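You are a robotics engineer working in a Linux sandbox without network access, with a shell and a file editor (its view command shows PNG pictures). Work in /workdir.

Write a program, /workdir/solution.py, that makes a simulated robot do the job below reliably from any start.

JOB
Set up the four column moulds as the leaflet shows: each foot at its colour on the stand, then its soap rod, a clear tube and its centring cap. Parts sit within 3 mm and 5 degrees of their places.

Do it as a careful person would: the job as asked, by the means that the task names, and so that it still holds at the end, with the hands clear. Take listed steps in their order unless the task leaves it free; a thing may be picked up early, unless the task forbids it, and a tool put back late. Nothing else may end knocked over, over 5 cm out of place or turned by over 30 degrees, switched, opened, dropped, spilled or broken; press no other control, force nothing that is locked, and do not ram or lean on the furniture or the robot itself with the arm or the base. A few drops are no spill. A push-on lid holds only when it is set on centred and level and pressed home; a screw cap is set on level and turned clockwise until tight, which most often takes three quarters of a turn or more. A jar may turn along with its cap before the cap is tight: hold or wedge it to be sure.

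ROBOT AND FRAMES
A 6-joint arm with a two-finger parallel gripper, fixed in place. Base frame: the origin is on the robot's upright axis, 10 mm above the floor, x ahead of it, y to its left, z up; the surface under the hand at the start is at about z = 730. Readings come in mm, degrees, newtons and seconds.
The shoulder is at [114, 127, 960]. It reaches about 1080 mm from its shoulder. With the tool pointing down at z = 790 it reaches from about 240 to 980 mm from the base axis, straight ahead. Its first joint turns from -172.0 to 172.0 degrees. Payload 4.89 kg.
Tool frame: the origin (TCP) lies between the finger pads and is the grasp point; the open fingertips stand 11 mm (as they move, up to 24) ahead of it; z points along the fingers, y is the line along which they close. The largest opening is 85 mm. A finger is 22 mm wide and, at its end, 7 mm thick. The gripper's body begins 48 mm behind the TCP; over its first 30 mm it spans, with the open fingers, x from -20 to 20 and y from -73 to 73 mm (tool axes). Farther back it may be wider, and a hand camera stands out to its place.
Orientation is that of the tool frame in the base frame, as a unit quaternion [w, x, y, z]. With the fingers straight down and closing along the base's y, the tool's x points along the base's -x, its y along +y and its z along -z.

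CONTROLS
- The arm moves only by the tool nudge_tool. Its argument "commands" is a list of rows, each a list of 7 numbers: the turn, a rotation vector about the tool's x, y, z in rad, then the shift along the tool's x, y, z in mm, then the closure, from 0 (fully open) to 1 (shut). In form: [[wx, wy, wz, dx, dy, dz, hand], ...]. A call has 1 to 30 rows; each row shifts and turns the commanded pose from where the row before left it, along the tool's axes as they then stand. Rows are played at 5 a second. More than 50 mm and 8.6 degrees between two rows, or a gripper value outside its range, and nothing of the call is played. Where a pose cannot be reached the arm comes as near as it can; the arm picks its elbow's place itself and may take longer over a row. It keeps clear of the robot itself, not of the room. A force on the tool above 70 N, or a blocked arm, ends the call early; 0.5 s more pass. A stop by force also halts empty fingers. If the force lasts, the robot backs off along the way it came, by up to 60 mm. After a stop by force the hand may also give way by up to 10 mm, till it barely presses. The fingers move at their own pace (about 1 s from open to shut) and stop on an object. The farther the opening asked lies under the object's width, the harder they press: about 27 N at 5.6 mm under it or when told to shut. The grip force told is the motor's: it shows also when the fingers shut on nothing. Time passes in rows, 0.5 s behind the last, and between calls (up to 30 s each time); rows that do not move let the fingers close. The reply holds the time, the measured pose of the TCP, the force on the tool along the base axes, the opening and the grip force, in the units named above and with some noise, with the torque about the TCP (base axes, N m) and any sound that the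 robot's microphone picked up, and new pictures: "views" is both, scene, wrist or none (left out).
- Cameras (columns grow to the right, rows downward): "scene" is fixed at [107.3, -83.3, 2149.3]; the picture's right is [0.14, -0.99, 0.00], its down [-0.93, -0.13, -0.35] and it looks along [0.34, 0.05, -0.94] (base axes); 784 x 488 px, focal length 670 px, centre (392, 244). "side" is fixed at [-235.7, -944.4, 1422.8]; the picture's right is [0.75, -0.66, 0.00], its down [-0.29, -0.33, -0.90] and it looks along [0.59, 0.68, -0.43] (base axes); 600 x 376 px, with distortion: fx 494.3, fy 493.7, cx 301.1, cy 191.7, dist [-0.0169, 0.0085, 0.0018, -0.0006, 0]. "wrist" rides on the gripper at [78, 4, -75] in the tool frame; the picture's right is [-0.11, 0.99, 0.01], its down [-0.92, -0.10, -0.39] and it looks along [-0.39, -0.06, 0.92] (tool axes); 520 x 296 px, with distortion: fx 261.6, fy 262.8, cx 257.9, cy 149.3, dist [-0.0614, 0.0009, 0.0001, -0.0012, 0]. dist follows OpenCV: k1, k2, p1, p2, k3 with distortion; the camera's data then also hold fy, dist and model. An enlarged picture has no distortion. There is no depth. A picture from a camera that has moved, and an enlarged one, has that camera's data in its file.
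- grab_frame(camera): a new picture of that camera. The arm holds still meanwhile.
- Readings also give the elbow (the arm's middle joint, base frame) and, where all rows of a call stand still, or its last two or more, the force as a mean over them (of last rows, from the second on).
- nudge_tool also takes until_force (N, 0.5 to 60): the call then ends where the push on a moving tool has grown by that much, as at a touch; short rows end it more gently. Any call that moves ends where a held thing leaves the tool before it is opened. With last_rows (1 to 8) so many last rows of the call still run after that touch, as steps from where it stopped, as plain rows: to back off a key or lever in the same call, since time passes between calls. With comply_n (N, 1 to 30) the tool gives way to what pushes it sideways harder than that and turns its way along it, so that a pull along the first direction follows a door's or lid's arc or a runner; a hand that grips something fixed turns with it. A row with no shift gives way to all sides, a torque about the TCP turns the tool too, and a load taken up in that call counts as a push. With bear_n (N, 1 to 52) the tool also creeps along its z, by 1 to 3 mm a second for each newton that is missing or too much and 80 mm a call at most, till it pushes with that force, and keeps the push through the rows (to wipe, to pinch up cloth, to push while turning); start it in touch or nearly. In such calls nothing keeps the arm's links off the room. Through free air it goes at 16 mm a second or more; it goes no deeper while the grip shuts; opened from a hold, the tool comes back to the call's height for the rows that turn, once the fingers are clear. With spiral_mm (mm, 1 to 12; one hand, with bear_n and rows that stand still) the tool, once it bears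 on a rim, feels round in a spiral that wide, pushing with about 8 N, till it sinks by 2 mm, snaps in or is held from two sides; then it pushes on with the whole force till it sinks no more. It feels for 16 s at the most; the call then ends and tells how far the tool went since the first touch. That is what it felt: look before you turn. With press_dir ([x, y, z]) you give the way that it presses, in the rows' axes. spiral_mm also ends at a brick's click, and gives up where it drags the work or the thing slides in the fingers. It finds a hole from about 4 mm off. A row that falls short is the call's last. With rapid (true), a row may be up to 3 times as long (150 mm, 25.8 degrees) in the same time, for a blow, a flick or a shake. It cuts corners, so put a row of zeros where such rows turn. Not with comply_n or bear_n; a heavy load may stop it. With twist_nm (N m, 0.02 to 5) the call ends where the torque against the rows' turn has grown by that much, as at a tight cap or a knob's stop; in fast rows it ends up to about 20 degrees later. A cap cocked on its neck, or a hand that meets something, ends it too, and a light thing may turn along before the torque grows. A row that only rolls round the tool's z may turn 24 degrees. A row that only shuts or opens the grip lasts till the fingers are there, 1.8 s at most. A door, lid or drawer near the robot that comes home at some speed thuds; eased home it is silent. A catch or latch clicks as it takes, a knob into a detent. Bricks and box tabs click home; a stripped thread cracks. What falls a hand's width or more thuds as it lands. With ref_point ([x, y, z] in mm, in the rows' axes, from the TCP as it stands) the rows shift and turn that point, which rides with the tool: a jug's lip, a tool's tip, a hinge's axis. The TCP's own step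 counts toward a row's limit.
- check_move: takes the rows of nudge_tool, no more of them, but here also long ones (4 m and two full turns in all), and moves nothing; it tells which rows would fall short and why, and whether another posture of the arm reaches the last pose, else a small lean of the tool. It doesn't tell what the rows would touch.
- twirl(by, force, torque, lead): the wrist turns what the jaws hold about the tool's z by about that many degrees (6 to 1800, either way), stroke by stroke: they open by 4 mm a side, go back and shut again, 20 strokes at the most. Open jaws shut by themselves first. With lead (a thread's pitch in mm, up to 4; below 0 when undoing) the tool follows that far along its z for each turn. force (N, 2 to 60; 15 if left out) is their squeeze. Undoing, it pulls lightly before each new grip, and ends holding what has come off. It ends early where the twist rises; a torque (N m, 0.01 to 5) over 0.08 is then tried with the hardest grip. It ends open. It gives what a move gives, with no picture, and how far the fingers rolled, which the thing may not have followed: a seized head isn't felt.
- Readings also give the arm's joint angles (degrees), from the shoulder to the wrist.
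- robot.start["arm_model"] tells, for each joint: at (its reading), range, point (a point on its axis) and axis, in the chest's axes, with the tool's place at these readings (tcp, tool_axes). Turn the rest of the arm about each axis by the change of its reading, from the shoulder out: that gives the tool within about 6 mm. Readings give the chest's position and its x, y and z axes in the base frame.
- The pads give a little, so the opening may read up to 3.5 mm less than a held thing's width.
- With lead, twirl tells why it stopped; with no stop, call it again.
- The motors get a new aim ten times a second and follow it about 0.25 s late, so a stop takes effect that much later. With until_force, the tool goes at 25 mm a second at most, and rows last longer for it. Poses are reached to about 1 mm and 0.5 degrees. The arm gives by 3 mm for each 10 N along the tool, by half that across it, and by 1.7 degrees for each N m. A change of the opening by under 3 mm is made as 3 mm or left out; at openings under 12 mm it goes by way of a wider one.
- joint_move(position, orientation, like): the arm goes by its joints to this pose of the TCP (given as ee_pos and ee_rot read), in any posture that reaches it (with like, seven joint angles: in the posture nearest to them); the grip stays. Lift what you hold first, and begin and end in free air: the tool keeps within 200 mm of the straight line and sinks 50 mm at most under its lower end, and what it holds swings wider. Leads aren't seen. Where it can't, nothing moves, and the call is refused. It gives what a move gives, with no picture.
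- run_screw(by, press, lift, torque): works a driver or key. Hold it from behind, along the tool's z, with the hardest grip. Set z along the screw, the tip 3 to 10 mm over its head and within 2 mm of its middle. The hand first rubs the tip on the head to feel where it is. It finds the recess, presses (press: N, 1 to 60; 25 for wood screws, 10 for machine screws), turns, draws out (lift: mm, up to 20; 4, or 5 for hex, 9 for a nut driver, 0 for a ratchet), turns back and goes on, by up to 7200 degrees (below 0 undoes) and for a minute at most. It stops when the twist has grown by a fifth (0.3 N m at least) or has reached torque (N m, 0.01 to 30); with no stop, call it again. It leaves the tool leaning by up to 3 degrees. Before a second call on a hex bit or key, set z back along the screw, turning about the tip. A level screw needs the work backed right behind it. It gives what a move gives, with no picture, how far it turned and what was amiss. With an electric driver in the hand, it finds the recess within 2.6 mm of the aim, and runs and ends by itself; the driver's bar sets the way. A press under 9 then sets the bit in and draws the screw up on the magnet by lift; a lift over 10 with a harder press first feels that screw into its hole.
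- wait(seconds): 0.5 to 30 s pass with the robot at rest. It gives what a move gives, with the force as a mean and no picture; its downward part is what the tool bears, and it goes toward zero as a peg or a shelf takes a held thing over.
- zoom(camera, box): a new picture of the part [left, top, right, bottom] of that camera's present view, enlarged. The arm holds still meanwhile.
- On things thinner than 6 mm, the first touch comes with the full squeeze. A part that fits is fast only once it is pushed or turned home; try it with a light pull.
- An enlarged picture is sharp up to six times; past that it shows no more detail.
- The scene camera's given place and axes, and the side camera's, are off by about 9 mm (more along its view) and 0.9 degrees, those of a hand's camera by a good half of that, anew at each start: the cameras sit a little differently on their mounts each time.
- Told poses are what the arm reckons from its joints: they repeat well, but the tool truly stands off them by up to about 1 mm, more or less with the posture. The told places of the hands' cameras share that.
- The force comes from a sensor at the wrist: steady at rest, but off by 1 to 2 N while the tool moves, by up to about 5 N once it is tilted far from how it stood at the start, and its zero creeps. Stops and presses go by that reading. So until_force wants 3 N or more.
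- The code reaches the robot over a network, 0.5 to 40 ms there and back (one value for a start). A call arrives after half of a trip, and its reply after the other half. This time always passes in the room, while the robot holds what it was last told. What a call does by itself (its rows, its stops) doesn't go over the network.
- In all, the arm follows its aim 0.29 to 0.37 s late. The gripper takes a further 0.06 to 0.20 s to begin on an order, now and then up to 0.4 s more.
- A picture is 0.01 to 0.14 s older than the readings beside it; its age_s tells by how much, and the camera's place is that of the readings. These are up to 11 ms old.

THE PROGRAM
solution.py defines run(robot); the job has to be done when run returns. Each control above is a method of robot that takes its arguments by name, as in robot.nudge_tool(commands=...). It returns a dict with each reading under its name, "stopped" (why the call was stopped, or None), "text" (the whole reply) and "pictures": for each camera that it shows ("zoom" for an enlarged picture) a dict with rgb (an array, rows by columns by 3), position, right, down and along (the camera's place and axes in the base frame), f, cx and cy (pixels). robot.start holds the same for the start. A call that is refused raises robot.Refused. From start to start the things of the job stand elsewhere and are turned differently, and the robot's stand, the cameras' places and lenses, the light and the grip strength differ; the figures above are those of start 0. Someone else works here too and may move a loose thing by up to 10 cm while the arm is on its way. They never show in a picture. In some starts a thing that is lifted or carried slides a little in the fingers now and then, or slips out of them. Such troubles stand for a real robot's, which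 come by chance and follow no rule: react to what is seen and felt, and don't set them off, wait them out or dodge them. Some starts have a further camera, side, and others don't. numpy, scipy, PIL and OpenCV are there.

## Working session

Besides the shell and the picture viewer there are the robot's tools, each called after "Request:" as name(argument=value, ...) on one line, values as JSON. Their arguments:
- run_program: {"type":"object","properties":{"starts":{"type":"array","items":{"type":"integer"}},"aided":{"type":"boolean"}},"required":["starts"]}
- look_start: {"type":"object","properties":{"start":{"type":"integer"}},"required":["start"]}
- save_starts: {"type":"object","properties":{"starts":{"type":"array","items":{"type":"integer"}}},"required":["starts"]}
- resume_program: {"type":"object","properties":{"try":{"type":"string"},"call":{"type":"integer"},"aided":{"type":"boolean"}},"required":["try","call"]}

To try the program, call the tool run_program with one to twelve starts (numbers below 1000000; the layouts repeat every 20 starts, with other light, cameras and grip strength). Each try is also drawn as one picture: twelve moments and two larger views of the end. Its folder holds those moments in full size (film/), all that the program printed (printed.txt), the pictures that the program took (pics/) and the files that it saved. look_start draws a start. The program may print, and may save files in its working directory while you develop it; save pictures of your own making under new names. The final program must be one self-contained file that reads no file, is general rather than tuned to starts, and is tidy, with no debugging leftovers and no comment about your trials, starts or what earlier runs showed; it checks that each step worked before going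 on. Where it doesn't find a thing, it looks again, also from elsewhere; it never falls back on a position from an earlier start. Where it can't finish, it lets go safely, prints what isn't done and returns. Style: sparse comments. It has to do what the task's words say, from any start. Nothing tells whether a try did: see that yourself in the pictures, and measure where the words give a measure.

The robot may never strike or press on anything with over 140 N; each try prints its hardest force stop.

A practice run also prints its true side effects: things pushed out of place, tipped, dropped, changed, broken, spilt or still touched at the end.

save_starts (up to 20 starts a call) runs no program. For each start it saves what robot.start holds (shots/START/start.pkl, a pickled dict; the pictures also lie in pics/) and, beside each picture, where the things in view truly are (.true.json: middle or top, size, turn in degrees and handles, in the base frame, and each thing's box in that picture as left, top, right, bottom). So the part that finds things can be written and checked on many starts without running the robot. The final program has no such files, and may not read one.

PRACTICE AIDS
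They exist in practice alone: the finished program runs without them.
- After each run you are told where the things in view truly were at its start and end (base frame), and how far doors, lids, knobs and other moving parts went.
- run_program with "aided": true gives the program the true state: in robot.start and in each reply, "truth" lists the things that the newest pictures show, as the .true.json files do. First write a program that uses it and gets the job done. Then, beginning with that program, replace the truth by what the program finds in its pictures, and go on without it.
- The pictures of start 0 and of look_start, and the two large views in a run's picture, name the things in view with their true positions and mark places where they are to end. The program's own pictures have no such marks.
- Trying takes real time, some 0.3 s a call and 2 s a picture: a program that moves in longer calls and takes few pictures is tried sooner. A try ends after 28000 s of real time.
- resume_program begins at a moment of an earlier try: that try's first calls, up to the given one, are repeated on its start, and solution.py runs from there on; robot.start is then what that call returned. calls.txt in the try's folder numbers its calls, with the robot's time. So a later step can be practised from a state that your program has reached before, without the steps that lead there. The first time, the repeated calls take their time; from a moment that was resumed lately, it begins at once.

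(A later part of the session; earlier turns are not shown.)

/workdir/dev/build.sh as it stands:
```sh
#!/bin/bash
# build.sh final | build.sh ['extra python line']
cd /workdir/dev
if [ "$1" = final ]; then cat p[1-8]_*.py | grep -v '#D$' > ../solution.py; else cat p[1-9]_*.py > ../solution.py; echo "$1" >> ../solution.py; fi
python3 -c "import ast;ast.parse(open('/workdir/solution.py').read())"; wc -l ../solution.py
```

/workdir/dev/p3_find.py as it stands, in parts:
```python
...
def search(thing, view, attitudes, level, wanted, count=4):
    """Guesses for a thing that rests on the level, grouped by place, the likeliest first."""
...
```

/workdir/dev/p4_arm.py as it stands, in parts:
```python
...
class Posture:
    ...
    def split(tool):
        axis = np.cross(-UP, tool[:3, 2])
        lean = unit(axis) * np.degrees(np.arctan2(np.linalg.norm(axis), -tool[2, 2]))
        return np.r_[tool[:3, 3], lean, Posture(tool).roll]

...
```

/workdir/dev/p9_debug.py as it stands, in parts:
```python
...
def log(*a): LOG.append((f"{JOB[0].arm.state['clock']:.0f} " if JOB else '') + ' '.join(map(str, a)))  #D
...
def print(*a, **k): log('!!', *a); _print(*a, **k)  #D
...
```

Request:
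run_program(starts=[49,53,1007,1011,1022,1030,1074,1000,1056,1076])

```text
start 49: the program ran to its end; ended at 847 s after 440 calls; force stops 0; side effects: none; picture: runs/021_start49/film.png
truly, at the start (base frame, mm): column mould stand middle [637.0, -9.0, 752.0], turned -3.0 degrees; yellow mould foot middle [665.0, 252.0, 766.0], turned -109.0 degrees; yellow soap star rod middle [582.0, -278.0, 803.0], turned -74.0 degrees; clear mould tube middle [484.0, -370.0, 792.0], turned 85.0 degrees; yellow centring cap middle [654.0, 353.0, 758.0], turned -62.0 degrees; red mould foot middle [476.0, 176.0, 766.0], turned 62.0 degrees; red soap heart rod middle [730.0, -292.0, 803.0], turned -17.0 degrees; clear mould tube middle [583.0, -355.0, 792.0], turned -70.0 degrees; red centring cap middle [756.0, 369.0, 758.0], turned 52.0 degrees; purple mould foot middle [577.0, 216.0, 766.0], turned -21.0 degrees; purple soap hexagon rod middle [506.0, -273.0, 803.0], turned 153.0 degrees; clear mould tube middle [677.0, -409.0, 792.0], turned 7.0 degrees; purple centring cap middle [462.0, 305.0, 758.0], turned -32.0 degrees; green mould foot middle [739.0, 243.0, 766.0], turned 137.0 degrees; green soap leaf rod middle [655.0, -284.0, 803.0], turned -50.0 degrees; clear mould tube middle [812.0, -368.0, 784.0], turned -122.0 degrees
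truly, at the end (base frame, mm): column mould stand middle [637.0, -9.0, 752.0], turned -3.0 degrees; yellow mould foot middle [529.0, 4.0, 770.0], turned -2.0 degrees; yellow soap star rod middle [531.0, 4.0, 823.0], turned -74.0 degrees; clear mould tube middle [601.0, 0.0, 815.0], turned 127.0 degrees; yellow centring cap middle [530.0, 4.0, 855.0], turned -74.0 degrees; red mould foot middle [601.0, 1.0, 770.0], turned -2.0 degrees; red soap heart rod middle [602.0, 0.0, 823.0], turned -2.0 degrees; clear mould tube middle [530.0, 4.0, 815.0], turned -48.0 degrees; red centring cap middle [601.0, 0.0, 855.0], turned -3.0 degrees; purple mould foot middle [674.0, -2.0, 770.0], turned -3.0 degrees; purple soap hexagon rod middle [674.0, -3.0, 823.0], turned 178.0 degrees; clear mould tube middle [747.0, -6.0, 815.0], turned 31.0 degrees; purple centring cap middle [674.0, -2.0, 855.0], turned -63.0 degrees; green mould foot middle [746.0, -6.0, 770.0], turned -3.0 degrees; green soap leaf rod middle [746.0, -5.0, 823.0], turned -2.0 degrees; clear mould tube middle [674.0, -2.0, 815.0], turned -107.0 degrees
All four moulds are set up.

start 53: the program ran to its end; ended at 718 s after 425 calls; force stops 0; side effects: none; picture: runs/021_start53/film.png
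truly, at the start (base frame, mm): column mould stand middle [562.0, -114.0, 759.0], turned -30.0 degrees; yellow mould foot middle [493.0, 102.0, 774.0], turned -176.0 degrees; yellow soap star rod middle [479.0, -386.0, 813.0], turned 3.0 degrees; clear mould tube middle [418.0, -482.0, 801.0], turned -171.0 degrees; yellow centring cap middle [475.0, 186.0, 765.0], turned 161.0 degrees; red mould foot middle [397.0, 98.0, 774.0], turned -3.0 degrees; red soap heart rod middle [635.0, -373.0, 813.0], turned -34.0 degrees; clear mould tube middle [484.0, -456.0, 801.0], turned 37.0 degrees; red centring cap middle [701.0, 229.0, 761.0], turned -52.0 degrees; purple mould foot middle [643.0, 86.0, 774.0], turned -67.0 degrees; purple soap hexagon rod middle [400.0, -396.0, 813.0], turned 166.0 degrees; clear mould tube middle [589.0, -498.0, 801.0], turned 105.0 degrees; purple centring cap middle [402.0, 215.0, 765.0], turned 13.0 degrees; green mould foot middle [568.0, 94.0, 774.0], turned 27.0 degrees; green soap leaf rod middle [557.0, -380.0, 813.0], turned 65.0 degrees; clear mould tube middle [750.0, -465.0, 793.0], turned 162.0 degrees
truly, at the end (base frame, mm): column mould stand middle [562.0, -114.0, 759.0], turned -30.0 degrees; yellow mould foot middle [466.0, -50.0, 779.0], turned -29.0 degrees; yellow soap star rod middle [466.0, -49.0, 835.0], turned 44.0 degrees; clear mould tube middle [666.0, -164.0, 826.0], turned -134.0 degrees; yellow centring cap middle [466.0, -50.0, 868.0], turned 115.0 degrees; red mould foot middle [533.0, -87.0, 779.0], turned -30.0 degrees; red soap heart rod middle [532.0, -88.0, 835.0], turned -29.0 degrees; clear mould tube middle [466.0, -49.0, 826.0], turned 3.0 degrees; red centring cap middle [532.0, -88.0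, 868.0], turned -29.0 degrees; purple mould foot middle [600.0, -126.0, 779.0], turned -30.0 degrees; purple soap hexagon rod middle [600.0, -126.0, 835.0], turned -150.0 degrees; clear mould tube middle [533.0, -87.0, 826.0], turned 121.0 degrees; purple centring cap middle [600.0, -125.0, 868.0], turned -30.0 degrees; green mould foot middle [667.0, -164.0, 779.0], turned -29.0 degrees; green soap leaf rod middle [667.0, -164.0, 835.0], turned 150.0 degrees; clear mould tube middle [600.0, -125.0, 826.0], turned 164.0 degrees
All four moulds are set up.

start 1007: the program ran to its end; ended at 806 s after 429 calls; force stops 0; side effects: none; picture: runs/021_start1007/film.png
truly, at the start (base frame, mm): column mould stand middle [637.0, -177.0, 748.0], turned -2.0 degrees; yellow mould foot middle [501.0, 123.0, 762.0], turned 174.0 degrees; yellow soap star rod middle [523.0, -363.0, 800.0], turned -148.0 degrees; clear mould tube middle [383.0, -479.0, 785.0], turned -83.0 degrees; yellow centring cap middle [466.0, 236.0, 753.0], turned 109.0 degrees; red mould foot middle [430.0, 85.0, 759.0], turned 150.0 degrees; red soap heart rod middle [672.0, -395.0, 800.0], turned -52.0 degrees; clear mould tube middle [488.0, -460.0, 789.0], turned 178.0 degrees; red centring cap middle [752.0, 186.0, 750.0], turned 169.0 degrees; purple mould foot middle [735.0, 13.0, 754.0], turned 72.0 degrees; purple soap hexagon rod middle [449.0, -347.0, 800.0], turned -104.0 degrees; clear mould tube middle [591.0, -492.0, 789.0], turned 131.0 degrees; purple centring cap middle [542.0, 192.0, 753.0], turned -51.0 degrees; green mould foot middle [573.0, 95.0, 762.0], turned -179.0 degrees; green soap leaf rod middle [598.0, -379.0, 800.0], turned 77.0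 degrees; clear mould tube middle [767.0, -454.0, 781.0], turned 113.0 degrees
truly, at the end (base frame, mm): column mould stand middle [637.0, -177.0, 748.0], turned -2.0 degrees; yellow mould foot middle [526.0, -167.0, 767.0], turned -2.0 degrees; yellow soap star rod middle [527.0, -168.0, 821.0], turned -146.0 degrees; clear mould tube middle [749.0, -173.0, 812.0], turned -29.0 degrees; yellow centring cap middle [526.0, -167.0, 853.0], turned 70.0 degrees; red mould foot middle [600.0, -169.0, 767.0], turned -2.0 degrees; red soap heart rod middle [600.0, -170.0, 821.0], turned -2.0 degrees; clear mould tube middle [527.0, -167.0, 812.0], turned -156.0 degrees; red centring cap middle [601.0, -170.0, 853.0], turned -1.0 degrees; purple mould foot middle [675.0, -171.0, 767.0], turned -2.0 degrees; purple soap hexagon rod middle [675.0, -171.0, 821.0], turned -62.0 degrees; clear mould tube middle [600.0, -169.0, 812.0], turned 165.0 degrees; purple centring cap middle [675.0, -171.0, 853.0], turned -61.0 degrees; green mould foot middle [749.0, -173.0, 767.0], turned -2.0 degrees; green soap leaf rod middle [748.0, -173.0, 821.0], turned -2.0 degrees; clear mould tube middle [675.0, -171.0, 812.0], turned 141.0 degrees
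purple column: the purple foot is no longer where it was
All four moulds are set up.

start 1011: the program ran to its end; ended at 832 s after 471 calls; force stops 0; side effects: none; picture: runs/021_start1011/film.png
truly, at the start (base frame, mm): column mould stand middle [663.0, -128.0, 743.0], turned 60.0 degrees; yellow mould foot middle [733.0, 135.0, 757.0], turned 52.0 degrees; yellow soap star rod middle [569.0, -364.0, 796.0], turned -168.0 degrees; clear mould tube middle [462.0, -432.0, 785.0], turned 76.0 degrees; yellow centring cap middle [460.0, 238.0, 748.0], turned -75.0 degrees; red mould foot middle [463.0, 104.0, 757.0], turned -144.0 degrees; red soap heart rod middle [724.0, -399.0, 796.0], turned -21.0 degrees; clear mould tube middle [545.0, -462.0, 785.0], turned -141.0 degrees; red centring cap middle [634.0, 229.0, 748.0], turned -129.0 degrees; purple mould foot middle [642.0, 125.0, 757.0], turned 31.0 degrees; purple soap hexagon rod middle [494.0, -348.0, 796.0], turned 142.0 degrees; clear mould tube middle [609.0, -476.0, 785.0], turned -25.0 degrees; purple centring cap middle [513.0, 189.0, 748.0], turned -115.0 degrees; green mould foot middle [556.0, 115.0, 757.0], turned -89.0 degrees; green soap leaf rod middle [647.0, -381.0, 796.0], turned 123.0 degrees; clear mould tube middle [700.0, -477.0, 785.0], turned -123.0 degrees
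truly, at the end (base frame, mm): column mould stand middle [663.0, -128.0, 743.0], turned 60.0 degrees; yellow mould foot middle [599.0, -223.0, 762.0], turned 60.0 degrees; yellow soap star rod middle [600.0, -225.0, 818.0], turned -156.0 degrees; clear mould tube middle [638.0, -157.0, 809.0], turned -178.0 degrees; yellow centring cap middle [599.0, -223.0, 851.0], turned -84.0 degrees; red mould foot middle [637.0, -157.0, 762.0], turned 59.0 degrees; red soap heart rod middle [638.0, -157.0, 818.0], turned 59.0 degrees; clear mould tube middle [599.0, -223.0, 809.0], turned 151.0 degrees; red centring cap middle [637.0, -157.0, 851.0], turned 60.0 degrees; purple mould foot middle [676.0, -91.0, 762.0], turned 60.0 degrees; purple soap hexagon rod middle [676.0, -92.0, 818.0], turned -120.0 degrees; clear mould tube middle [714.0, -26.0, 809.0], turned 64.0 degrees; purple centring cap middle [676.0, -92.0, 851.0], turned -60.0 degrees; green mould foot middle [714.0, -26.0, 762.0], turned 60.0 degrees; green soap leaf rod middle [715.0, -26.0, 818.0], turned 60.0 degrees; clear mould tube middle [676.0, -92.0, 809.0], turned -32.0 degrees
red column: the tube is no longer where it was
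purple column: the tube left the fingers
All four moulds are set up.

start 1022: the program ran to its end; ended at 943 s after 488 calls; force stops 0; side effects: none; picture: runs/021_start1022/film.png
truly, at the start (base frame, mm): column mould stand middle [593.0, -87.0, 742.0], turned 85.0 degrees; yellow mould foot middle [681.0, 242.0, 756.0], turned -142.0 degrees; yellow soap star rod middle [505.0, -300.0, 794.0], turned -25.0 degrees; clear mould tube middle [351.0, -431.0, 775.0], turned -110.0 degrees; yellow centring cap middle [429.0, 281.0, 748.0], turned -3.0 degrees; red mould foot middle [383.0, 128.0, 748.0], turned 88.0 degrees; red soap heart rod middle [654.0, -317.0, 794.0], turned -32.0 degrees; clear mould tube middle [500.0, -382.0, 782.0], turned -136.0 degrees; red centring cap middle [515.0, 291.0, 748.0], turned -22.0 degrees; purple mould foot middle [601.0, 215.0, 756.0], turned 81.0 degrees; purple soap hexagon rod middle [428.0, -294.0, 794.0], turned -157.0 degrees; clear mould tube middle [574.0, -390.0, 782.0], turned 171.0 degrees; purple centring cap middle [697.0, 327.0, 748.0], turned -100.0 degrees; green mould foot middle [522.0, 216.0, 756.0], turned 158.0 degrees; green soap leaf rod middle [579.0, -309.0, 794.0], turned -48.0 degrees; clear mould tube middle [722.0, -472.0, 756.0], turned 53.0 degrees
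truly, at the end (base frame, mm): column mould stand middle [593.0, -86.0, 742.0], turned 85.0 degrees; yellow mould foot middle [576.0, -195.0, 761.0], turned 85.0 degrees; yellow soap star rod middle [577.0, -195.0, 814.0], turned -59.0 degrees; clear mould tube middle [594.0, 24.0, 806.0], turned -113.0 degrees; yellow centring cap middle [576.0, -195.0, 847.0], turned -131.0 degrees; red mould foot middle [582.0, -122.0, 761.0], turned 85.0 degrees; red soap heart rod middle [583.0, -122.0, 814.0], turned 86.0 degrees; clear mould tube middle [582.0, -123.0, 806.0], turned -163.0 degrees; red centring cap middle [582.0, -123.0, 846.0], turned 86.0 degrees; purple mould foot middle [588.0, -49.0, 761.0], turned 85.0 degrees; purple soap hexagon rod middle [588.0, -48.0, 814.0], turned 145.0 degrees; clear mould tube middle [576.0, -195.0, 806.0], turned 136.0 degrees; purple centring cap middle [588.0, -47.0, 847.0], turned 145.0 degrees; green mould foot middle [595.0, 24.0, 761.0], turned 85.0 degrees; green soap leaf rod middle [595.0, 24.0, 814.0], turned -95.0 degrees; clear mould tube middle [588.0, -48.0, 806.0], turned 30.0 degrees
purple column: the fingers did not get down to the tube
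All four moulds are set up.

start 1030: the program ran to its end; ended at 851 s after 443 calls; force stops 0; side effects: none; picture: runs/021_start1030/film.png
truly, at the start (base frame, mm): column mould stand middle [612.0, -137.0, 753.0], turned -6.0 degrees; yellow mould foot middle [572.0, 97.0, 767.0], turned 97.0 degrees; yellow soap star rod middle [532.0, -359.0, 805.0], turned -134.0 degrees; clear mould tube middle [459.0, -465.0, 794.0], turned -2.0 degrees; yellow centring cap middle [478.0, 150.0, 759.0], turned 105.0 degrees; red mould foot middle [482.0, 56.0, 767.0], turned -20.0 degrees; red soap heart rod middle [687.0, -354.0, 805.0], turned -38.0 degrees; clear mould tube middle [548.0, -481.0, 794.0], turned -7.0 degrees; red centring cap middle [747.0, 229.0, 759.0], turned 2.0 degrees; purple mould foot middle [773.0, 110.0, 767.0], turned -39.0 degrees; purple soap hexagon rod middle [454.0, -362.0, 805.0], turned -68.0 degrees; clear mould tube middle [617.0, -464.0, 794.0], turned -68.0 degrees; purple centring cap middle [567.0, 184.0, 759.0], turned -64.0 degrees; green mould foot middle [652.0, 131.0, 767.0], turned -155.0 degrees; green soap leaf rod middle [610.0, -356.0, 805.0], turned 43.0 degrees; clear mould tube middle [695.0, -457.0, 794.0], turned 17.0 degrees
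truly, at the end (base frame, mm): column mould stand middle [612.0, -137.0, 753.0], turned -6.0 degrees; yellow mould foot middle [499.0, -118.0, 772.0], turned -6.0 degrees; yellow soap star rod middle [500.0, -119.0, 827.0], turned -150.0 degrees; clear mould tube middle [499.0, -118.0, 818.0], turned 7.0 degrees; yellow centring cap middle [499.0, -117.0, 860.0], turned 66.0 degrees; red mould foot middle [575.0, -125.0, 772.0], turned -6.0 degrees; red soap heart rod middle [575.0, -126.0, 827.0], turned -5.0 degrees; clear mould tube middle [725.0, -141.0, 818.0], turned 33.0 degrees; red centring cap middle [575.0, -125.0, 860.0], turned -6.0 degrees; purple mould foot middle [650.0, -133.0, 772.0], turned -6.0 degrees; purple soap hexagon rod middle [651.0, -133.0, 827.0], turned -5.0 degrees; clear mould tube middle [574.0, -125.0, 818.0], turned 28.0 degrees; purple centring cap middle [650.0, -132.0, 860.0], turned -65.0 degrees; green mould foot middle [725.0, -140.0, 772.0], turned -6.0 degrees; green soap leaf rod middle [725.0, -141.0, 827.0], turned -6.0 degrees; clear mould tube middle [650.0, -133.0, 818.0], turned 58.0 degrees
All four moulds are set up.

start 1074: the program ran to its end; ended at 774 s after 432 calls; force stops 0; side effects: none; picture: runs/021_start1074/film.png
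truly, at the start (base frame, mm): column mould stand middle [555.0, 2.0, 743.0], turned -92.0 degrees; yellow mould foot middle [545.0, 295.0, 757.0], turned 169.0 degrees; yellow soap star rod middle [490.0, -237.0, 797.0], turned -115.0 degrees; clear mould tube middle [419.0, -355.0, 785.0], turned -8.0 degrees; yellow centring cap middle [347.0, 418.0, 749.0], turned 29.0 degrees; red mould foot middle [634.0, 262.0, 757.0], turned -61.0 degrees; red soap heart rod middle [646.0, -255.0, 797.0], turned -46.0 degrees; clear mould tube middle [478.0, -304.0, 785.0], turned 0.0 degrees; red centring cap middle [668.0, 388.0, 748.0], turned 22.0 degrees; purple mould foot middle [378.0, 296.0, 757.0], turned -84.0 degrees; purple soap hexagon rod middle [410.0, -228.0, 797.0], turned 139.0 degrees; clear mould tube middle [579.0, -374.0, 785.0], turned -170.0 degrees; purple centring cap middle [468.0, 388.0, 749.0], turned -88.0 degrees; green mould foot middle [451.0, 309.0, 757.0], turned 90.0 degrees; green soap leaf rod middle [568.0, -246.0, 797.0], turned -173.0 degrees; clear mould tube middle [836.0, -196.0, 777.0], turned 180.0 degrees
truly, at the end (base frame, mm): column mould stand middle [555.0, 2.0, 743.0], turned -92.0 degrees; yellow mould foot middle [567.0, 117.0, 762.0], turned -92.0 degrees; yellow soap star rod middle [568.0, 118.0, 818.0], turned -20.0 degrees; clear mould tube middle [557.0, -114.0, 809.0], turned -23.0 degrees; yellow centring cap middle [567.0, 116.0, 852.0], turned 52.0 degrees; red mould foot middle [564.0, 41.0, 762.0], turned -92.0 degrees; red soap heart rod middle [564.0, 41.0, 818.0], turned -92.0 degrees; clear mould tube middle [565.0, 41.0, 809.0], turned 35.0 degrees; red centring cap middle [565.0, 41.0, 852.0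], turned -92.0 degrees; purple mould foot middle [562.0, -37.0, 762.0], turned -92.0 degrees; purple soap hexagon rod middle [561.0, -37.0, 818.0], turned 88.0 degrees; clear mould tube middle [562.0, -37.0, 809.0], turned 144.0 degrees; purple centring cap middle [562.0, -37.0, 852.0], turned 147.0 degrees; green mould foot middle [557.0, -114.0, 762.0], turned -92.0 degrees; green soap leaf rod middle [557.0, -114.0, 818.0], turned -92.0 degrees; clear mould tube middle [567.0, 117.0, 809.0], turned 139.0 degrees
green column: the green foot is no longer where it was
All four moulds are set up.

start 1000: the program ran to its end; ended at 875 s after 442 calls; force stops 0; side effects: none; picture: runs/021_start1000/film.png
truly, at the start (base frame, mm): column mould stand middle [595.0, -82.0, 740.0], turned -10.0 degrees; yellow mould foot middle [624.0, 210.0, 755.0], turned 180.0 degrees; yellow soap star rod middle [585.0, -286.0, 794.0], turned 38.0 degrees; clear mould tube middle [494.0, -388.0, 782.0], turned 129.0 degrees; yellow centring cap middle [611.0, 285.0, 746.0], turned 61.0 degrees; red mould foot middle [470.0, 214.0, 755.0], turned 135.0 degrees; red soap heart rod middle [740.0, -280.0, 794.0], turned -70.0 degrees; clear mould tube middle [555.0, -379.0, 782.0], turned -84.0 degrees; red centring cap middle [730.0, 258.0, 746.0], turned -34.0 degrees; purple mould foot middle [751.0, 138.0, 751.0], turned 50.0 degrees; purple soap hexagon rod middle [507.0, -292.0, 794.0], turned -139.0 degrees; clear mould tube middle [679.0, -346.0, 782.0], turned -101.0 degrees; purple centring cap middle [545.0, 266.0, 746.0], turned -15.0 degrees; green mould foot middle [548.0, 186.0, 755.0], turned -95.0 degrees; green soap leaf rod middle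 [664.0, -285.0, 794.0], turned 132.0 degrees; clear mould tube middle [747.0, -335.0, 782.0], turned -64.0 degrees
truly, at the end (base frame, mm): column mould stand middle [595.0, -82.0, 740.0], turned -10.0 degrees; yellow mould foot middle [484.0, -53.0, 759.0], turned -10.0 degrees; yellow soap star rod middle [483.0, -52.0, 815.0], turned 62.0 degrees; clear mould tube middle [710.0, -94.0, 806.0], turned 153.0 degrees; yellow centring cap middle [484.0, -52.0, 848.0], turned 62.0 degrees; red mould foot middle [559.0, -67.0, 759.0], turned -10.0 degrees; red soap heart rod middle [559.0, -67.0, 815.0], turned -10.0 degrees; clear mould tube middle [484.0, -53.0, 806.0], turned -123.0 degrees; red centring cap middle [559.0, -66.0, 848.0], turned -10.0 degrees; purple mould foot middle [634.0, -81.0, 759.0], turned -11.0 degrees; purple soap hexagon rod middle [634.0, -80.0, 815.0], turned -130.0 degrees; clear mould tube middle [559.0, -66.0, 806.0], turned -123.0 degrees; purple centring cap middle [634.0, -80.0, 848.0], turned -10.0 degrees; green mould foot middle [710.0, -95.0, 759.0], turned -10.0 degrees; green soap leaf rod middle [710.0, -95.0, 815.0], turned 170.0 degrees; clear mould tube middle [634.0, -81.0, 806.0], turned -47.0 degrees
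All four moulds are set up.

start 1056: the program ran to its end; ended at 740 s after 413 calls; force stops 0; side effects: none; picture: runs/021_start1056/film.png
truly, at the start (base frame, mm): column mould stand middle [587.0, -134.0, 740.0], turned -69.0 degrees; yellow mould foot middle [544.0, 94.0, 754.0], turned 78.0 degrees; yellow soap star rod middle [579.0, -385.0, 791.0], turned -58.0 degrees; clear mould tube middle [458.0, -429.0, 780.0], turned -57.0 degrees; yellow centring cap middle [476.0, 252.0, 743.0], turned 105.0 degrees; red mould foot middle [475.0, 114.0, 754.0], turned 32.0 degrees; red soap heart rod middle [714.0, -439.0, 791.0], turned -80.0 degrees; clear mould tube middle [537.0, -487.0, 780.0], turned -93.0 degrees; red centring cap middle [565.0, 170.0, 746.0], turned -179.0 degrees; purple mould foot middle [795.0, 68.0, 746.0], turned 146.0 degrees; purple soap hexagon rod middle [508.0, -358.0, 791.0], turned 145.0 degrees; clear mould tube middle [603.0, -499.0, 780.0], turned -4.0 degrees; purple centring cap middle [652.0, 182.0, 746.0], turned -100.0 degrees; green mould foot middle [628.0, 108.0, 754.0], turned -139.0 degrees; green soap leaf rod middle [646.0, -412.0, 791.0], turned -7.0 degrees; clear mould tube middle [892.0, -419.0, 772.0], turned -58.0 degrees
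truly, at the end (base frame, mm): column mould stand middle [587.0, -134.0, 740.0], turned -69.0 degrees; yellow mould foot middle [556.0, -30.0, 758.0], turned -69.0 degrees; yellow soap star rod middle [556.0, -29.0, 811.0], turned 3.0 degrees; clear mould tube middle [556.0, -30.0, 803.0], turned -43.0 degrees; yellow centring cap middle [555.0, -30.0, 843.0], turned 3.0 degrees; red mould foot middle [582.0, -98.0, 758.0], turned -69.0 degrees; red soap heart rod middle [582.0, -98.0, 811.0], turned -69.0 degrees; clear mould tube middle [581.0, -97.0, 803.0], turned -129.0 degrees; red centring cap middle [582.0, -98.0, 843.0], turned -70.0 degrees; purple mould foot middle [608.0, -166.0, 758.0], turned -69.0 degrees; purple soap hexagon rod middle [609.0, -166.0, 811.0], turned 111.0 degrees; clear mould tube middle [609.0, -166.0, 803.0], turned -8.0 degrees; purple centring cap middle [609.0, -165.0, 843.0], turned -129.0 degrees; green mould foot middle [633.0, -234.0, 758.0], turned -69.0 degrees; green soap leaf rod middle [634.0, -234.0, 811.0], turned 111.0 degrees; clear mould tube middle [634.0, -233.0, 803.0], turned 74.0 degrees
All four moulds are set up.

start 1076: the program ran to its end; ended at 820 s after 430 calls; force stops 0; side effects: none; picture: runs/021_start1076/film.png
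truly, at the start (base frame, mm): column mould stand middle [587.0, -134.0, 740.0], turned -69.0 degrees; yellow mould foot middle [544.0, 94.0, 754.0], turned 78.0 degrees; yellow soap star rod middle [579.0, -385.0, 791.0], turned -58.0 degrees; clear mould tube middle [458.0, -429.0, 780.0], turned -57.0 degrees; yellow centring cap middle [476.0, 253.0, 743.0], turned 105.0 degrees; red mould foot middle [475.0, 114.0, 754.0], turned 32.0 degrees; red soap heart rod middle [714.0, -439.0, 791.0], turned -80.0 degrees; clear mould tube middle [537.0, -487.0, 780.0], turned -93.0 degrees; red centring cap middle [565.0, 170.0, 746.0], turned -179.0 degrees; purple mould foot middle [794.0, 69.0, 746.0], turned 145.0 degrees; purple soap hexagon rod middle [508.0, -358.0, 791.0], turned 145.0 degrees; clear mould tube middle [603.0, -499.0, 780.0], turned -4.0 degrees; purple centring cap middle [652.0, 182.0, 746.0], turned -100.0 degrees; green mould foot middle [628.0, 108.0, 754.0], turned -139.0 degrees; green soap leaf rod middle [646.0, -412.0, 791.0], turned -7.0 degrees; clear mould tube middle [892.0, -419.0, 772.0], turned -58.0 degrees
truly, at the end (base frame, mm): column mould stand middle [587.0, -134.0, 740.0], turned -69.0 degrees; yellow mould foot middle [556.0, -31.0, 758.0], turned -69.0 degrees; yellow soap star rod middle [556.0, -29.0, 811.0], turned 3.0 degrees; clear mould tube middle [556.0, -30.0, 803.0], turned -28.0 degrees; yellow centring cap middle [557.0, -31.0, 843.0], turned 3.0 degrees; red mould foot middle [582.0, -98.0, 758.0], turned -69.0 degrees; red soap heart rod middle [581.0, -99.0, 811.0], turned -69.0 degrees; clear mould tube middle [582.0, -98.0, 803.0], turned -135.0 degrees; red centring cap middle [583.0, -98.0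, 843.0], turned -69.0 degrees; purple mould foot middle [607.0, -165.0, 758.0], turned -69.0 degrees; purple soap hexagon rod middle [607.0, -166.0, 811.0], turned 111.0 degrees; clear mould tube middle [608.0, -165.0, 803.0], turned -17.0 degrees; purple centring cap middle [608.0, -165.0, 843.0], turned -129.0 degrees; green mould foot middle [633.0, -233.0, 758.0], turned -69.0 degrees; green soap leaf rod middle [632.0, -233.0, 811.0], turned 111.0 degrees; clear mould tube middle [633.0, -233.0, 803.0], turned -117.0 degrees
All four moulds are set up.
```

```bash
cd /workdir/dev; cat > margins.py <<'EOF'
import glob,re,sys,numpy as np
from collections import defaultdict
D=defaultdict(list)
for f in sorted(glob.glob(f'/workdir/runs/{sys.argv[1]}*/log.txt')):
    kind='survey'; r=f.split('/')[-2]
    for l in open(f):
        m=re.search(r'== (\w+)',l)
        if m: kind=m[1]
        m=re.search(r' (hover|hold|cal|calibrated) ([\d.]+)',l) or re.search(r'\d +(stand) ([\d.]+)',l)
        if m: D[m[1],kind].append(float(m[2]))
        m=re.search(r' (confirm|support|inspect|examine|spot) [a-z ]*?(\w+) ([\d.]+)',l)
        if m: D[m[1],m[2],kind*(m[1]=='support')].append(float(m[3]))
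        if re.search('!!|examine|follow|astray|set down',l): print(r,l.strip()[:120])
for k in sorted(D): print(k,len(D[k]),np.percentile(D[k],[0,2,10,50,90]).round(2))
EOF
python3 margins.py 021
```

```text
021_start1000 116   examine yellow cap 0.58 #19 t0.3 at [611.1 285.4 745.6] y60.7
021_start1000 141   examine purple cap 0.59 #22 t0.4 at [545.2 266.3 745.4] y45.4
021_start1000 166   examine green cap 0.62 #25 t0.4 at [466.6 292.5 745.2] y23.2
021_start1000 326    astray [0.9 0.7 4.1] [-0.1  0.2  0.0] ", 95.1, 21.0]\nelbow: [219.7, -47.1, 1351.0]\njoints allow a turn about th
021_start1007 204 !! purple column: the purple foot is no longer where it was
021_start1011 108   examine yellow cap 0.47 #19 t0.4 at [460.6 238.0 748.9] y-74.4
021_start1011 132   examine purple cap 0.48 #22 t0.5 at [513.4 188.7 749.3] y125.2
021_start1011 481 !! red column: the tube is no longer where it was
021_start1011 542 !! purple column: the tube left the fingers
021_start1011 693   follow stand 0.30
021_start1022 109   examine yellow cap 0.46 #19 t0.3 at [428.1 280.5 747.0] y-3.3
021_start1022 133   examine purple cap 0.48 #22 t0.5 at [696.4 326.6 747.2] y140.0
021_start1022 166   examine tube 0.43 #25 t90.4 at [ 721.3 -471.0  754.1] y-39.4
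021_start1022 558   examine tube 0.40 #116 t89.4 at [ 721.1 -471.1  754.3] y125.7
021_start1022 583 !! purple column: the fingers did not get down to the tube
021_start1022 606   examine tube 0.42 #120 t89.7 at [ 721.3 -471.2  754.4] y130.0
021_start1022 636   set down cost 23.1 lean 60 tilt 0 [ 440.0 -545.0  731.6]
021_start1030 397   examine tube 0.41 #84 t0.4 at [ 459.5 -466.0  792.6] y1.4
021_start1074 222 !! green column: the green foot is no longer where it was
021_start1074 471   examine tube 0.47 #97 t0.1 at [ 478.6 -304.8  784.6] y7.1
021_start1076 108   examine yellow cap 0.52 #19 t11.8 at [476.7 252.5 742.3] y104.4
021_start1076 132   examine purple cap 0.52 #22 t0.4 at [651.5 181.5 745.0] y140.1
021_start1076 318    astray [0.1 0.0 4.1] [ 0.0 -0.0 -0.2] " 90.3, 4.1]\nelbow: [235.9, -112.0, 1330.0]\njoints allow a turn about the
021_start49 117   examine purple cap 0.51 #19 t0.5 at [462.7 304.5 757.4] y-151.6
021_start49 645   examine yellow cap 0.48 #127 t0.5 at [654.5 353.0 757.5] y-62.0
021_start53 110   examine yellow cap 0.59 #19 t0.5 at [474.5 186.2 764.5] y17.1
021_start53 135   examine purple cap 0.59 #22 t0.4 at [401.1 214.9 764.2] y-167.3
('cal', 'survey') 80 [0.38 0.48 0.5  0.56 0.6 ]
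('calibrated', 'survey') 10 [0.49 0.5  0.52 0.56 0.59]
('confirm', 'cap', '') 80 [0.56 0.56 0.58 0.62 0.68]
('confirm', 'foot', '') 40 [0.56 0.58 0.59 0.65 0.7 ]
('confirm', 'rod', '') 40 [0.5  0.52 0.56 0.59 0.66]
('confirm', 'tube', '') 40 [0.47 0.47 0.49 0.53 0.59]
('examine', 'cap', '') 13 [0.46 0.46 0.47 0.52 0.59]
('examine', 'tube', '') 5 [0.4  0.4  0.4  0.42 0.45]
('hold', 'cap') 122 [0.5  0.53 0.56 0.62 0.68]
('hold', 'foot') 122 [0.6  0.62 0.65 0.69 0.74]
('hold', 'rod') 120 [0.51 0.55 0.6  0.65 0.71]
('hold', 'tube') 169 [0.35 0.36 0.41 0.47 0.52]
('hover', 'cap') 40 [0.57 0.58 0.61 0.64 0.68]
('hover', 'foot') 42 [0.   0.   0.62 0.69 0.73]
('hover', 'rod') 40 [0.48 0.5  0.53 0.57 0.6 ]
('hover', 'tube') 44 [0.08 0.36 0.43 0.49 0.56]
('inspect', 'cap', '') 40 [0.4  0.49 0.52 0.58 0.65]
('inspect', 'foot', '') 42 [0.51 0.53 0.54 0.6  0.67]
('inspect', 'rod', '') 40 [0.45 0.47 0.5  0.54 0.58]
('inspect', 'tube', '') 42 [0.42 0.43 0.45 0.51 0.59]
('spot', 'cap', '') 40 [0.42 0.44 0.45 0.5  0.57]
('spot', 'foot', '') 42 [0.38 0.39 0.41 0.44 0.5 ]
('spot', 'rod', '') 139 [0.   0.   0.04 0.1  0.41]
('spot', 'tube', '') 151 [0.   0.   0.08 0.26 0.51]
('stand', 'cap') 40 [0.41 0.43 0.46 0.5  0.57]
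('stand', 'foot') 40 [0.43 0.45 0.51 0.58 0.64]
('stand', 'rod') 40 [0.52 0.53 0.58 0.64 0.72]
('stand', 'survey') 10 [0.51 0.51 0.52 0.56 0.62]
('stand', 'tube') 40 [0.45 0.5  0.52 0.59 0.65]
('support', 'foot', 'rod') 40 [0.44 0.44 0.46 0.53 0.58]
('support', 'foot', 'tube') 86 [0.28 0.29 0.32 0.42 0.55]
('support', 'rod', 'cap') 42 [0.3  0.34 0.36 0.44 0.52]
('support', 'stand', 'foot') 42 [0.57 0.57 0.6  0.66 0.71]
('support', 'stand', 'rod') 40 [0.48 0.49 0.51 0.6  0.66]
('support', 'stand', 'tube') 86 [0.4  0.43 0.46 0.52 0.55]
('support', 'tube', 'cap') 42 [0.39 0.39 0.4  0.45 0.5 ]
```

```bash
cd /workdir/dev; grep -B3 -A8 "follow stand" ../runs/021_start1011/log.txt | cut -c1-140; grep -B8 -A14 "left the fingers" ../runs/021_start1011/log.txt | cut -c1-140; for r in ../runs/021_*; do echo -n "$(basename $r): "; for c in yellow red purple green; do echo -n "$c "; grep "spot $c rod" $r/log.txt | awk '{print $5}' | sort -rn | head -2 | tr '\n' ' '; done; echo -n " tubes "; grep "spot tube" $r/log.txt | awk '$1<200{print $4}' | sort -rnu | head -7 | tr '\n' ' '; echo; done; sed -n '/558   examine/,/636/p' ../runs/021_start1022/log.txt | cut -c1-150
```

```text
684   grip 56.4 of 56.5 [0.3, 0.2, -0.3]
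686   hold 0.59 [-0.1 -0.5  0.4] [ 0.1 -0.3  0.0] #139 t0.1 at [460.0 237.2 783.3] y-2.4
690   stand 0.49 0.34 [-0.3  0.5  0.2]
693   follow stand 0.30
696   hold 0.55 [-0.0 -0.1  0.0] [  0.6  -0.0 -71.8] #142 t0.5 at [ 599.0 -223.5  915.7] y131.7
701   hold 0.59 [-0.1  0.0  0.1] [-0.2 -0.0 -0.4] #144 t0.3 at [ 599.4 -223.0  886.5] y60.1
701   support yellow rod 0.41 [ 0.3 -1.1  0.1] #144 t0.7 at [ 599.3 -223.9  818.4] y59.4
701   support tube 0.48 [-0.3 -0.2 -0.4] #144 t0.1 at [ 599.1 -223.4  809.1] y59.9
707    stop row 14: the force on the tool chan [599.3, -223.9, 866.2] [0.7, 0.2, 0.0] 56.4
707   push -0.0 [-0.3 -0.4]
710   confirm yellow cap 0.61 [0.9] [-0.4 -1.0 -0.1] #145 t0.4 at [ 599.0 -224.1  851.3] y59.8
710 == cap 1
519   push -0.8 [ 0.9 -0.0]
522   confirm tube 0.52 [1.0] [ 1.2 -0.1 -0.8] #112 t0.1 at [ 638.8 -157.2  808.7] y59.7
522 == tube 2
527   inspect tube 0.53 #113 t0.1 at [ 700.5 -477.4  785.2] y-1.3
527   plan cost 0.2 lean 0 0 w 49.9 berth 0 at [-0.0  0.0 81.0]
534   hover 0.48 [-0.2 -0.1  0.1] #114 t0.0 at [ 700.4 -477.5  785.3] y2.4
540   grip 48.8 of 49.9 [-0.3, 0.2, -0.4]
542    stop row 5: the held thing left the too [699.8, -477.4, 857.4] [0.2, 0.6, -0.9] 28.9
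542 !! purple column: the tube left the fingers
546 == tube 2
547   spot tube 0.39 #115 t1.3 at [ 700.3 -479.5  781.1] y7.1
547   spot tube 0.13 #115 t1.9 at [ 724.0 -400.5  783.2] y0.1
547   spot tube 0.08 #115 t2.0 at [ 868.9 -587.1  781.9] y-1.5
547   spot tube 0.10 #115 t2.4 at [ 701.3 -627.3  783.3] y1.6
547   spot tube 0.10 #115 t2.6 at [ 655.6 -630.1  780.5] y-2.3
547   spot tube 0.24 #115 t87.9 at [ 712.3 -464.7  777.3] y155.5
547   spot tube 0.21 #115 t92.3 at [ 674.8 -390.1  777.1] y93.4
547   spot tube 0.00 #115 t78.9 at [ 711.5 -641.1  755.8] y-18.4
547   spot tube 0.20 #115 t86.2 at [ 728.0 -416.5  762.8] y168.2
547   spot tube 0.16 #115 t80.4 at [ 743.1 -332.0  768.0] y169.8
565   inspect tube 0.51 #116 t0.4 at [ 700.6 -478.1  784.6] y16.8
565   plan cost 0.2 lean 0 0 w 49.9 berth 0 at [-0.0 -0.0 81.0]
570   hover 0.49 [-0.2 -0.0  0.0] #117 t0.3 at [ 700.3 -478.1  784.6] y12.4
021_start1000: yellow 0.42 red 0.40 purple 0.46 green 0.44  tubes 0.59 0.50 0.46 0.39 0.37 0.36 0.31 
021_start1007: yellow 0.37 0.20 red 0.34 0.21 purple 0.38 green 0.36 0.15  tubes 0.66 0.55 0.51 0.41 0.21 0.17 0.15 
021_start1011: yellow 0.45 red 0.36 0.15 purple 0.43 green 0.47  tubes 0.51 0.50 0.49 0.45 
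021_start1022: yellow 0.49 red 0.38 0.21 purple 0.45 green 0.39  tubes 0.41 0.39 0.38 0.26 0.20 0.17 0.16 
021_start1030: yellow 0.36 0.10 red 0.39 purple 0.37 0.23 green 0.39  tubes 0.63 0.61 0.59 0.57 
021_start1056: yellow 0.39 red 0.40 purple 0.40 green 0.42  tubes 0.53 0.51 0.50 0.49 
021_start1074: yellow 0.33 0.09 red 0.39 purple 0.34 0.18 green 0.44  tubes 0.53 0.50 0.49 0.45 
021_start1076: yellow 0.43 red 0.42 purple 0.42 green 0.38 0.21  tubes 0.55 0.50 0.49 0.46 0.39 0.35 
021_start49: yellow 0.40 red 0.32 0.13 purple 0.40 green 0.41  tubes 0.56 0.55 0.53 
021_start53: yellow 0.41 red 0.39 purple 0.41 green 0.44  tubes 0.48 0.43 0.41 0.40 0.29 0.28 0.25 
558   examine tube 0.40 #116 t89.4 at [ 721.1 -471.1  754.3] y125.7
558   plan cost 43.8 lean 30 60 w 48.4 berth 1 at [-5.9 -2.1 75.6]
577   hover 0.40 [-0.2 -0.3  0.5] #117 t89.3 at [ 721.0 -471.5  754.8] y145.8
583    stop row 14: the force on the tool chan [697.6, -448.9, 764.1] [-1.5, 1.3, 2.0] 65.9
583 !! purple column: the fingers did not get down to the tube
585 == tube 2
606   examine tube 0.42 #120 t89.7 at [ 721.3 -471.2  754.4] y130.0
606   plan cost 56.9 lean 30 60 w 48.4 berth 1 at [-6.2 -1.1 75.6]
626   hover 0.40 [-0.1 -0.2  0.3] #121 t89.6 at [ 721.2 -471.4  754.7] y141.5
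635   grip 48.1 of 48.4 [-1.3, 1.3, 1.9]
636   hold 0.58 [-1.2  1.0  0.3] [ 0.2 -0.1  0.7] #122 t89.7 at [ 721.7 -472.8  789.3] y140.7
```

View /workdir/runs/021_start1011/film.png

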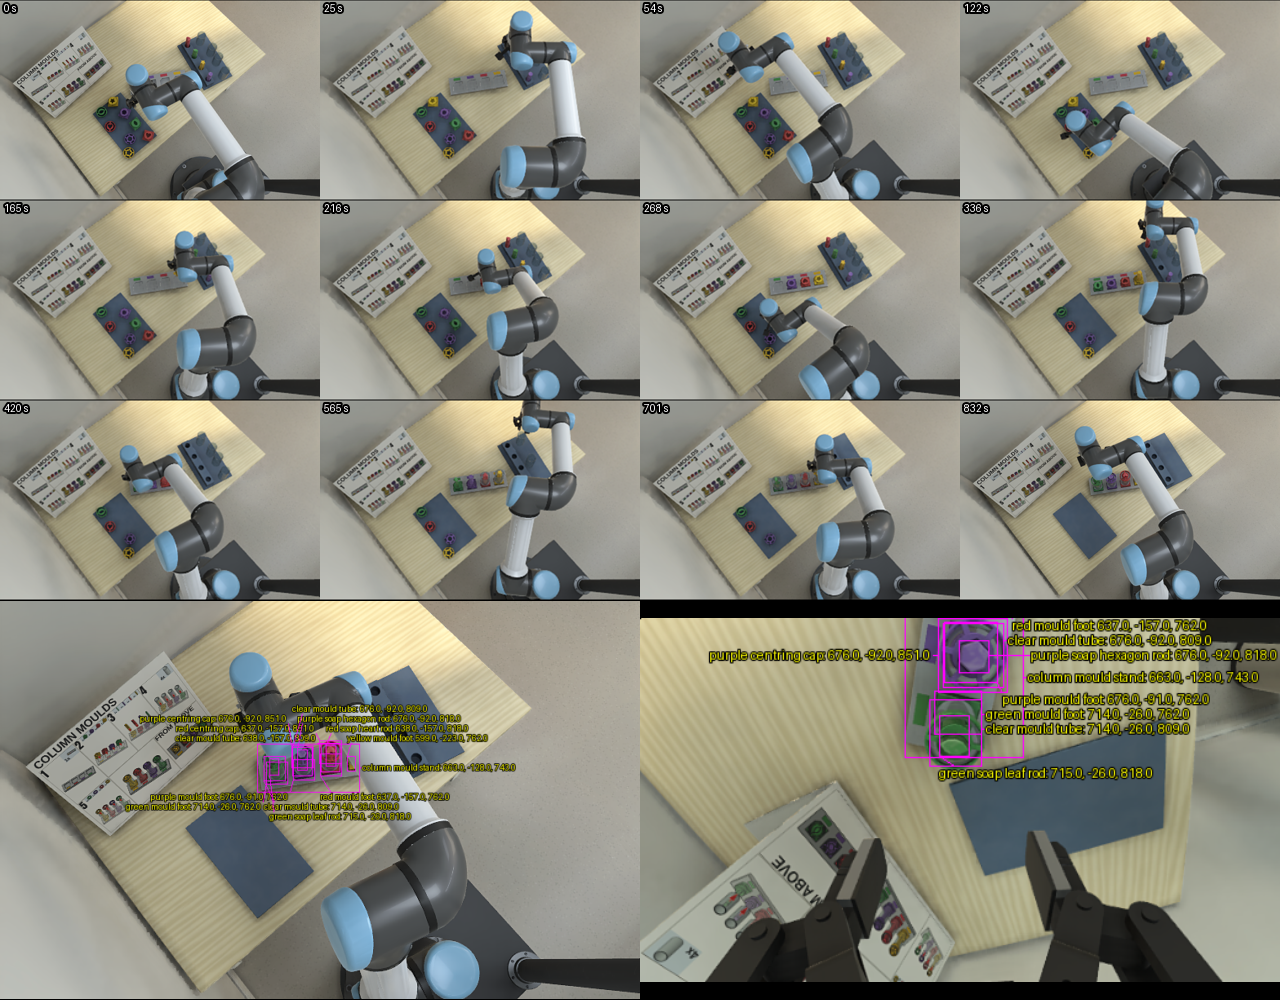

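```bash
cd /workdir/dev; ./build.sh final; cp ../solution.py final_v2.py; awk 'length>120' ../solution.py; grep -n '#D\|log(\|show(\|keep(\|truth\|open(' ../solution.py | grep -v 'np.log'; diff final_v1.py final_v2.py
```

```text
1612 ../solution.py
302a303,306
> # Each colour's range of directions in the plane of tints, and the distance from which on it counts.
> HUES = {'yellow': (-102, -48, .13), 'red': (-48, 30, .22), 'purple': (30, 88, .12), 'green': (-172, -102, .14)}
> 
> 
304c308
<     """What has been learnt about a camera: the error of its told pose and its white."""
---
>     """What has been learnt about a camera: the error of its told pose, its white and the table's tint."""
308a313
>         self.wood = .15 - .25j
356,360c361,365
<         red, blue, _ = self.tints
<         return {'yellow': (red > 0) & (blue < -.62),
<                 'red': (red > .45) & (blue > -.35) & (blue < .6 * red),
<                 'purple': (red > .1) & (blue > .17) & (blue > .6 * red),
<                 'green': (red < -.18) & (blue < -.22)}
---
>         """For each colour, how surely a pixel shows it rather than some mix of grey and wood."""
>         tint, wood = self.tints[0] + 1j * self.tints[1], self.camera.wood
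>         hue, vivid = np.angle(tint, deg=True), abs(tint - wood * (tint / wood).real.clip(0, 1.15))
>         return {colour: (vivid / least - 1).clip(0, 1) * ((hue > low) & (hue < high))
>                 for colour, (low, high, least) in HUES.items()}
559c564
<         grid = grid[sample(cv2.blur(np.float32(view.masks[thing.colour]), (35, 35)), grid)[0] > .2]
---
>         grid = grid[sample(cv2.blur(view.masks[thing.colour], (35, 35)), grid)[0] > .2]
621c626
<     shares = [sample(view.masks[colour], view.project(points))[0] & seen for colour in COLOURS]
---
>     shares = [sample(view.masks[colour], view.project(points))[0] * seen for colour in COLOURS]
634c639
<         _, _, stats, centres = cv2.connectedComponentsWithStats(np.uint8(view.masks[colour]))
---
>         _, _, stats, centres = cv2.connectedComponentsWithStats(np.uint8(view.masks[colour] > .9))
1088,1092c1093,1104
<     def balance(self, view):
<         points = self.stand.points(self.stand.pose, [(x, 44, STAND_TOP) for x in range(-150, 151, 5)])
<         pixels = view.project(points[view.sees(self.stand, points)]).astype(int)
<         white = np.median(view.rgb[pixels[:, 1], pixels[:, 0]], axis=0)
<         view.camera.white = np.clip(white / white[1], .8, 1.25)
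---
>     def balance(self, *views):
>         """Takes a camera's white from the stand, and the tint of the table from beside it."""
>         def colour_along(*lines):
>             points = self.stand.points(self.stand.pose, [(x, *line) for x in range(-150, 151, 5) for line in lines])
>             pixels = [view.project(points[view.sees(self.stand, points)]).astype(int).T for view in views]
>             values = np.vstack([view.rgb[rows, columns] for view, (columns, rows) in zip(views, pixels)]) + 3.
>             return np.median(values / values[:, 1:2], axis=0)
> 
>         camera = views[0].camera
>         camera.white = colour_along((44, STAND_TOP)).clip(.8, 1.25)
>         red, _, blue = np.log(colour_along((-85, 0), (85, 0)) / camera.white)
>         camera.wood = complex(red, min(blue, -.05))
1121c1133
<         self.balance(views[0])
---
>         self.balance(*views)
1370c1382
<         if match < self.enough(part) or distance(part.outline(pose), part.outline()).max() > 15:
---
>         if match < FOUND * self.strictness or distance(part.outline(pose), part.outline()).max() > 15:
```

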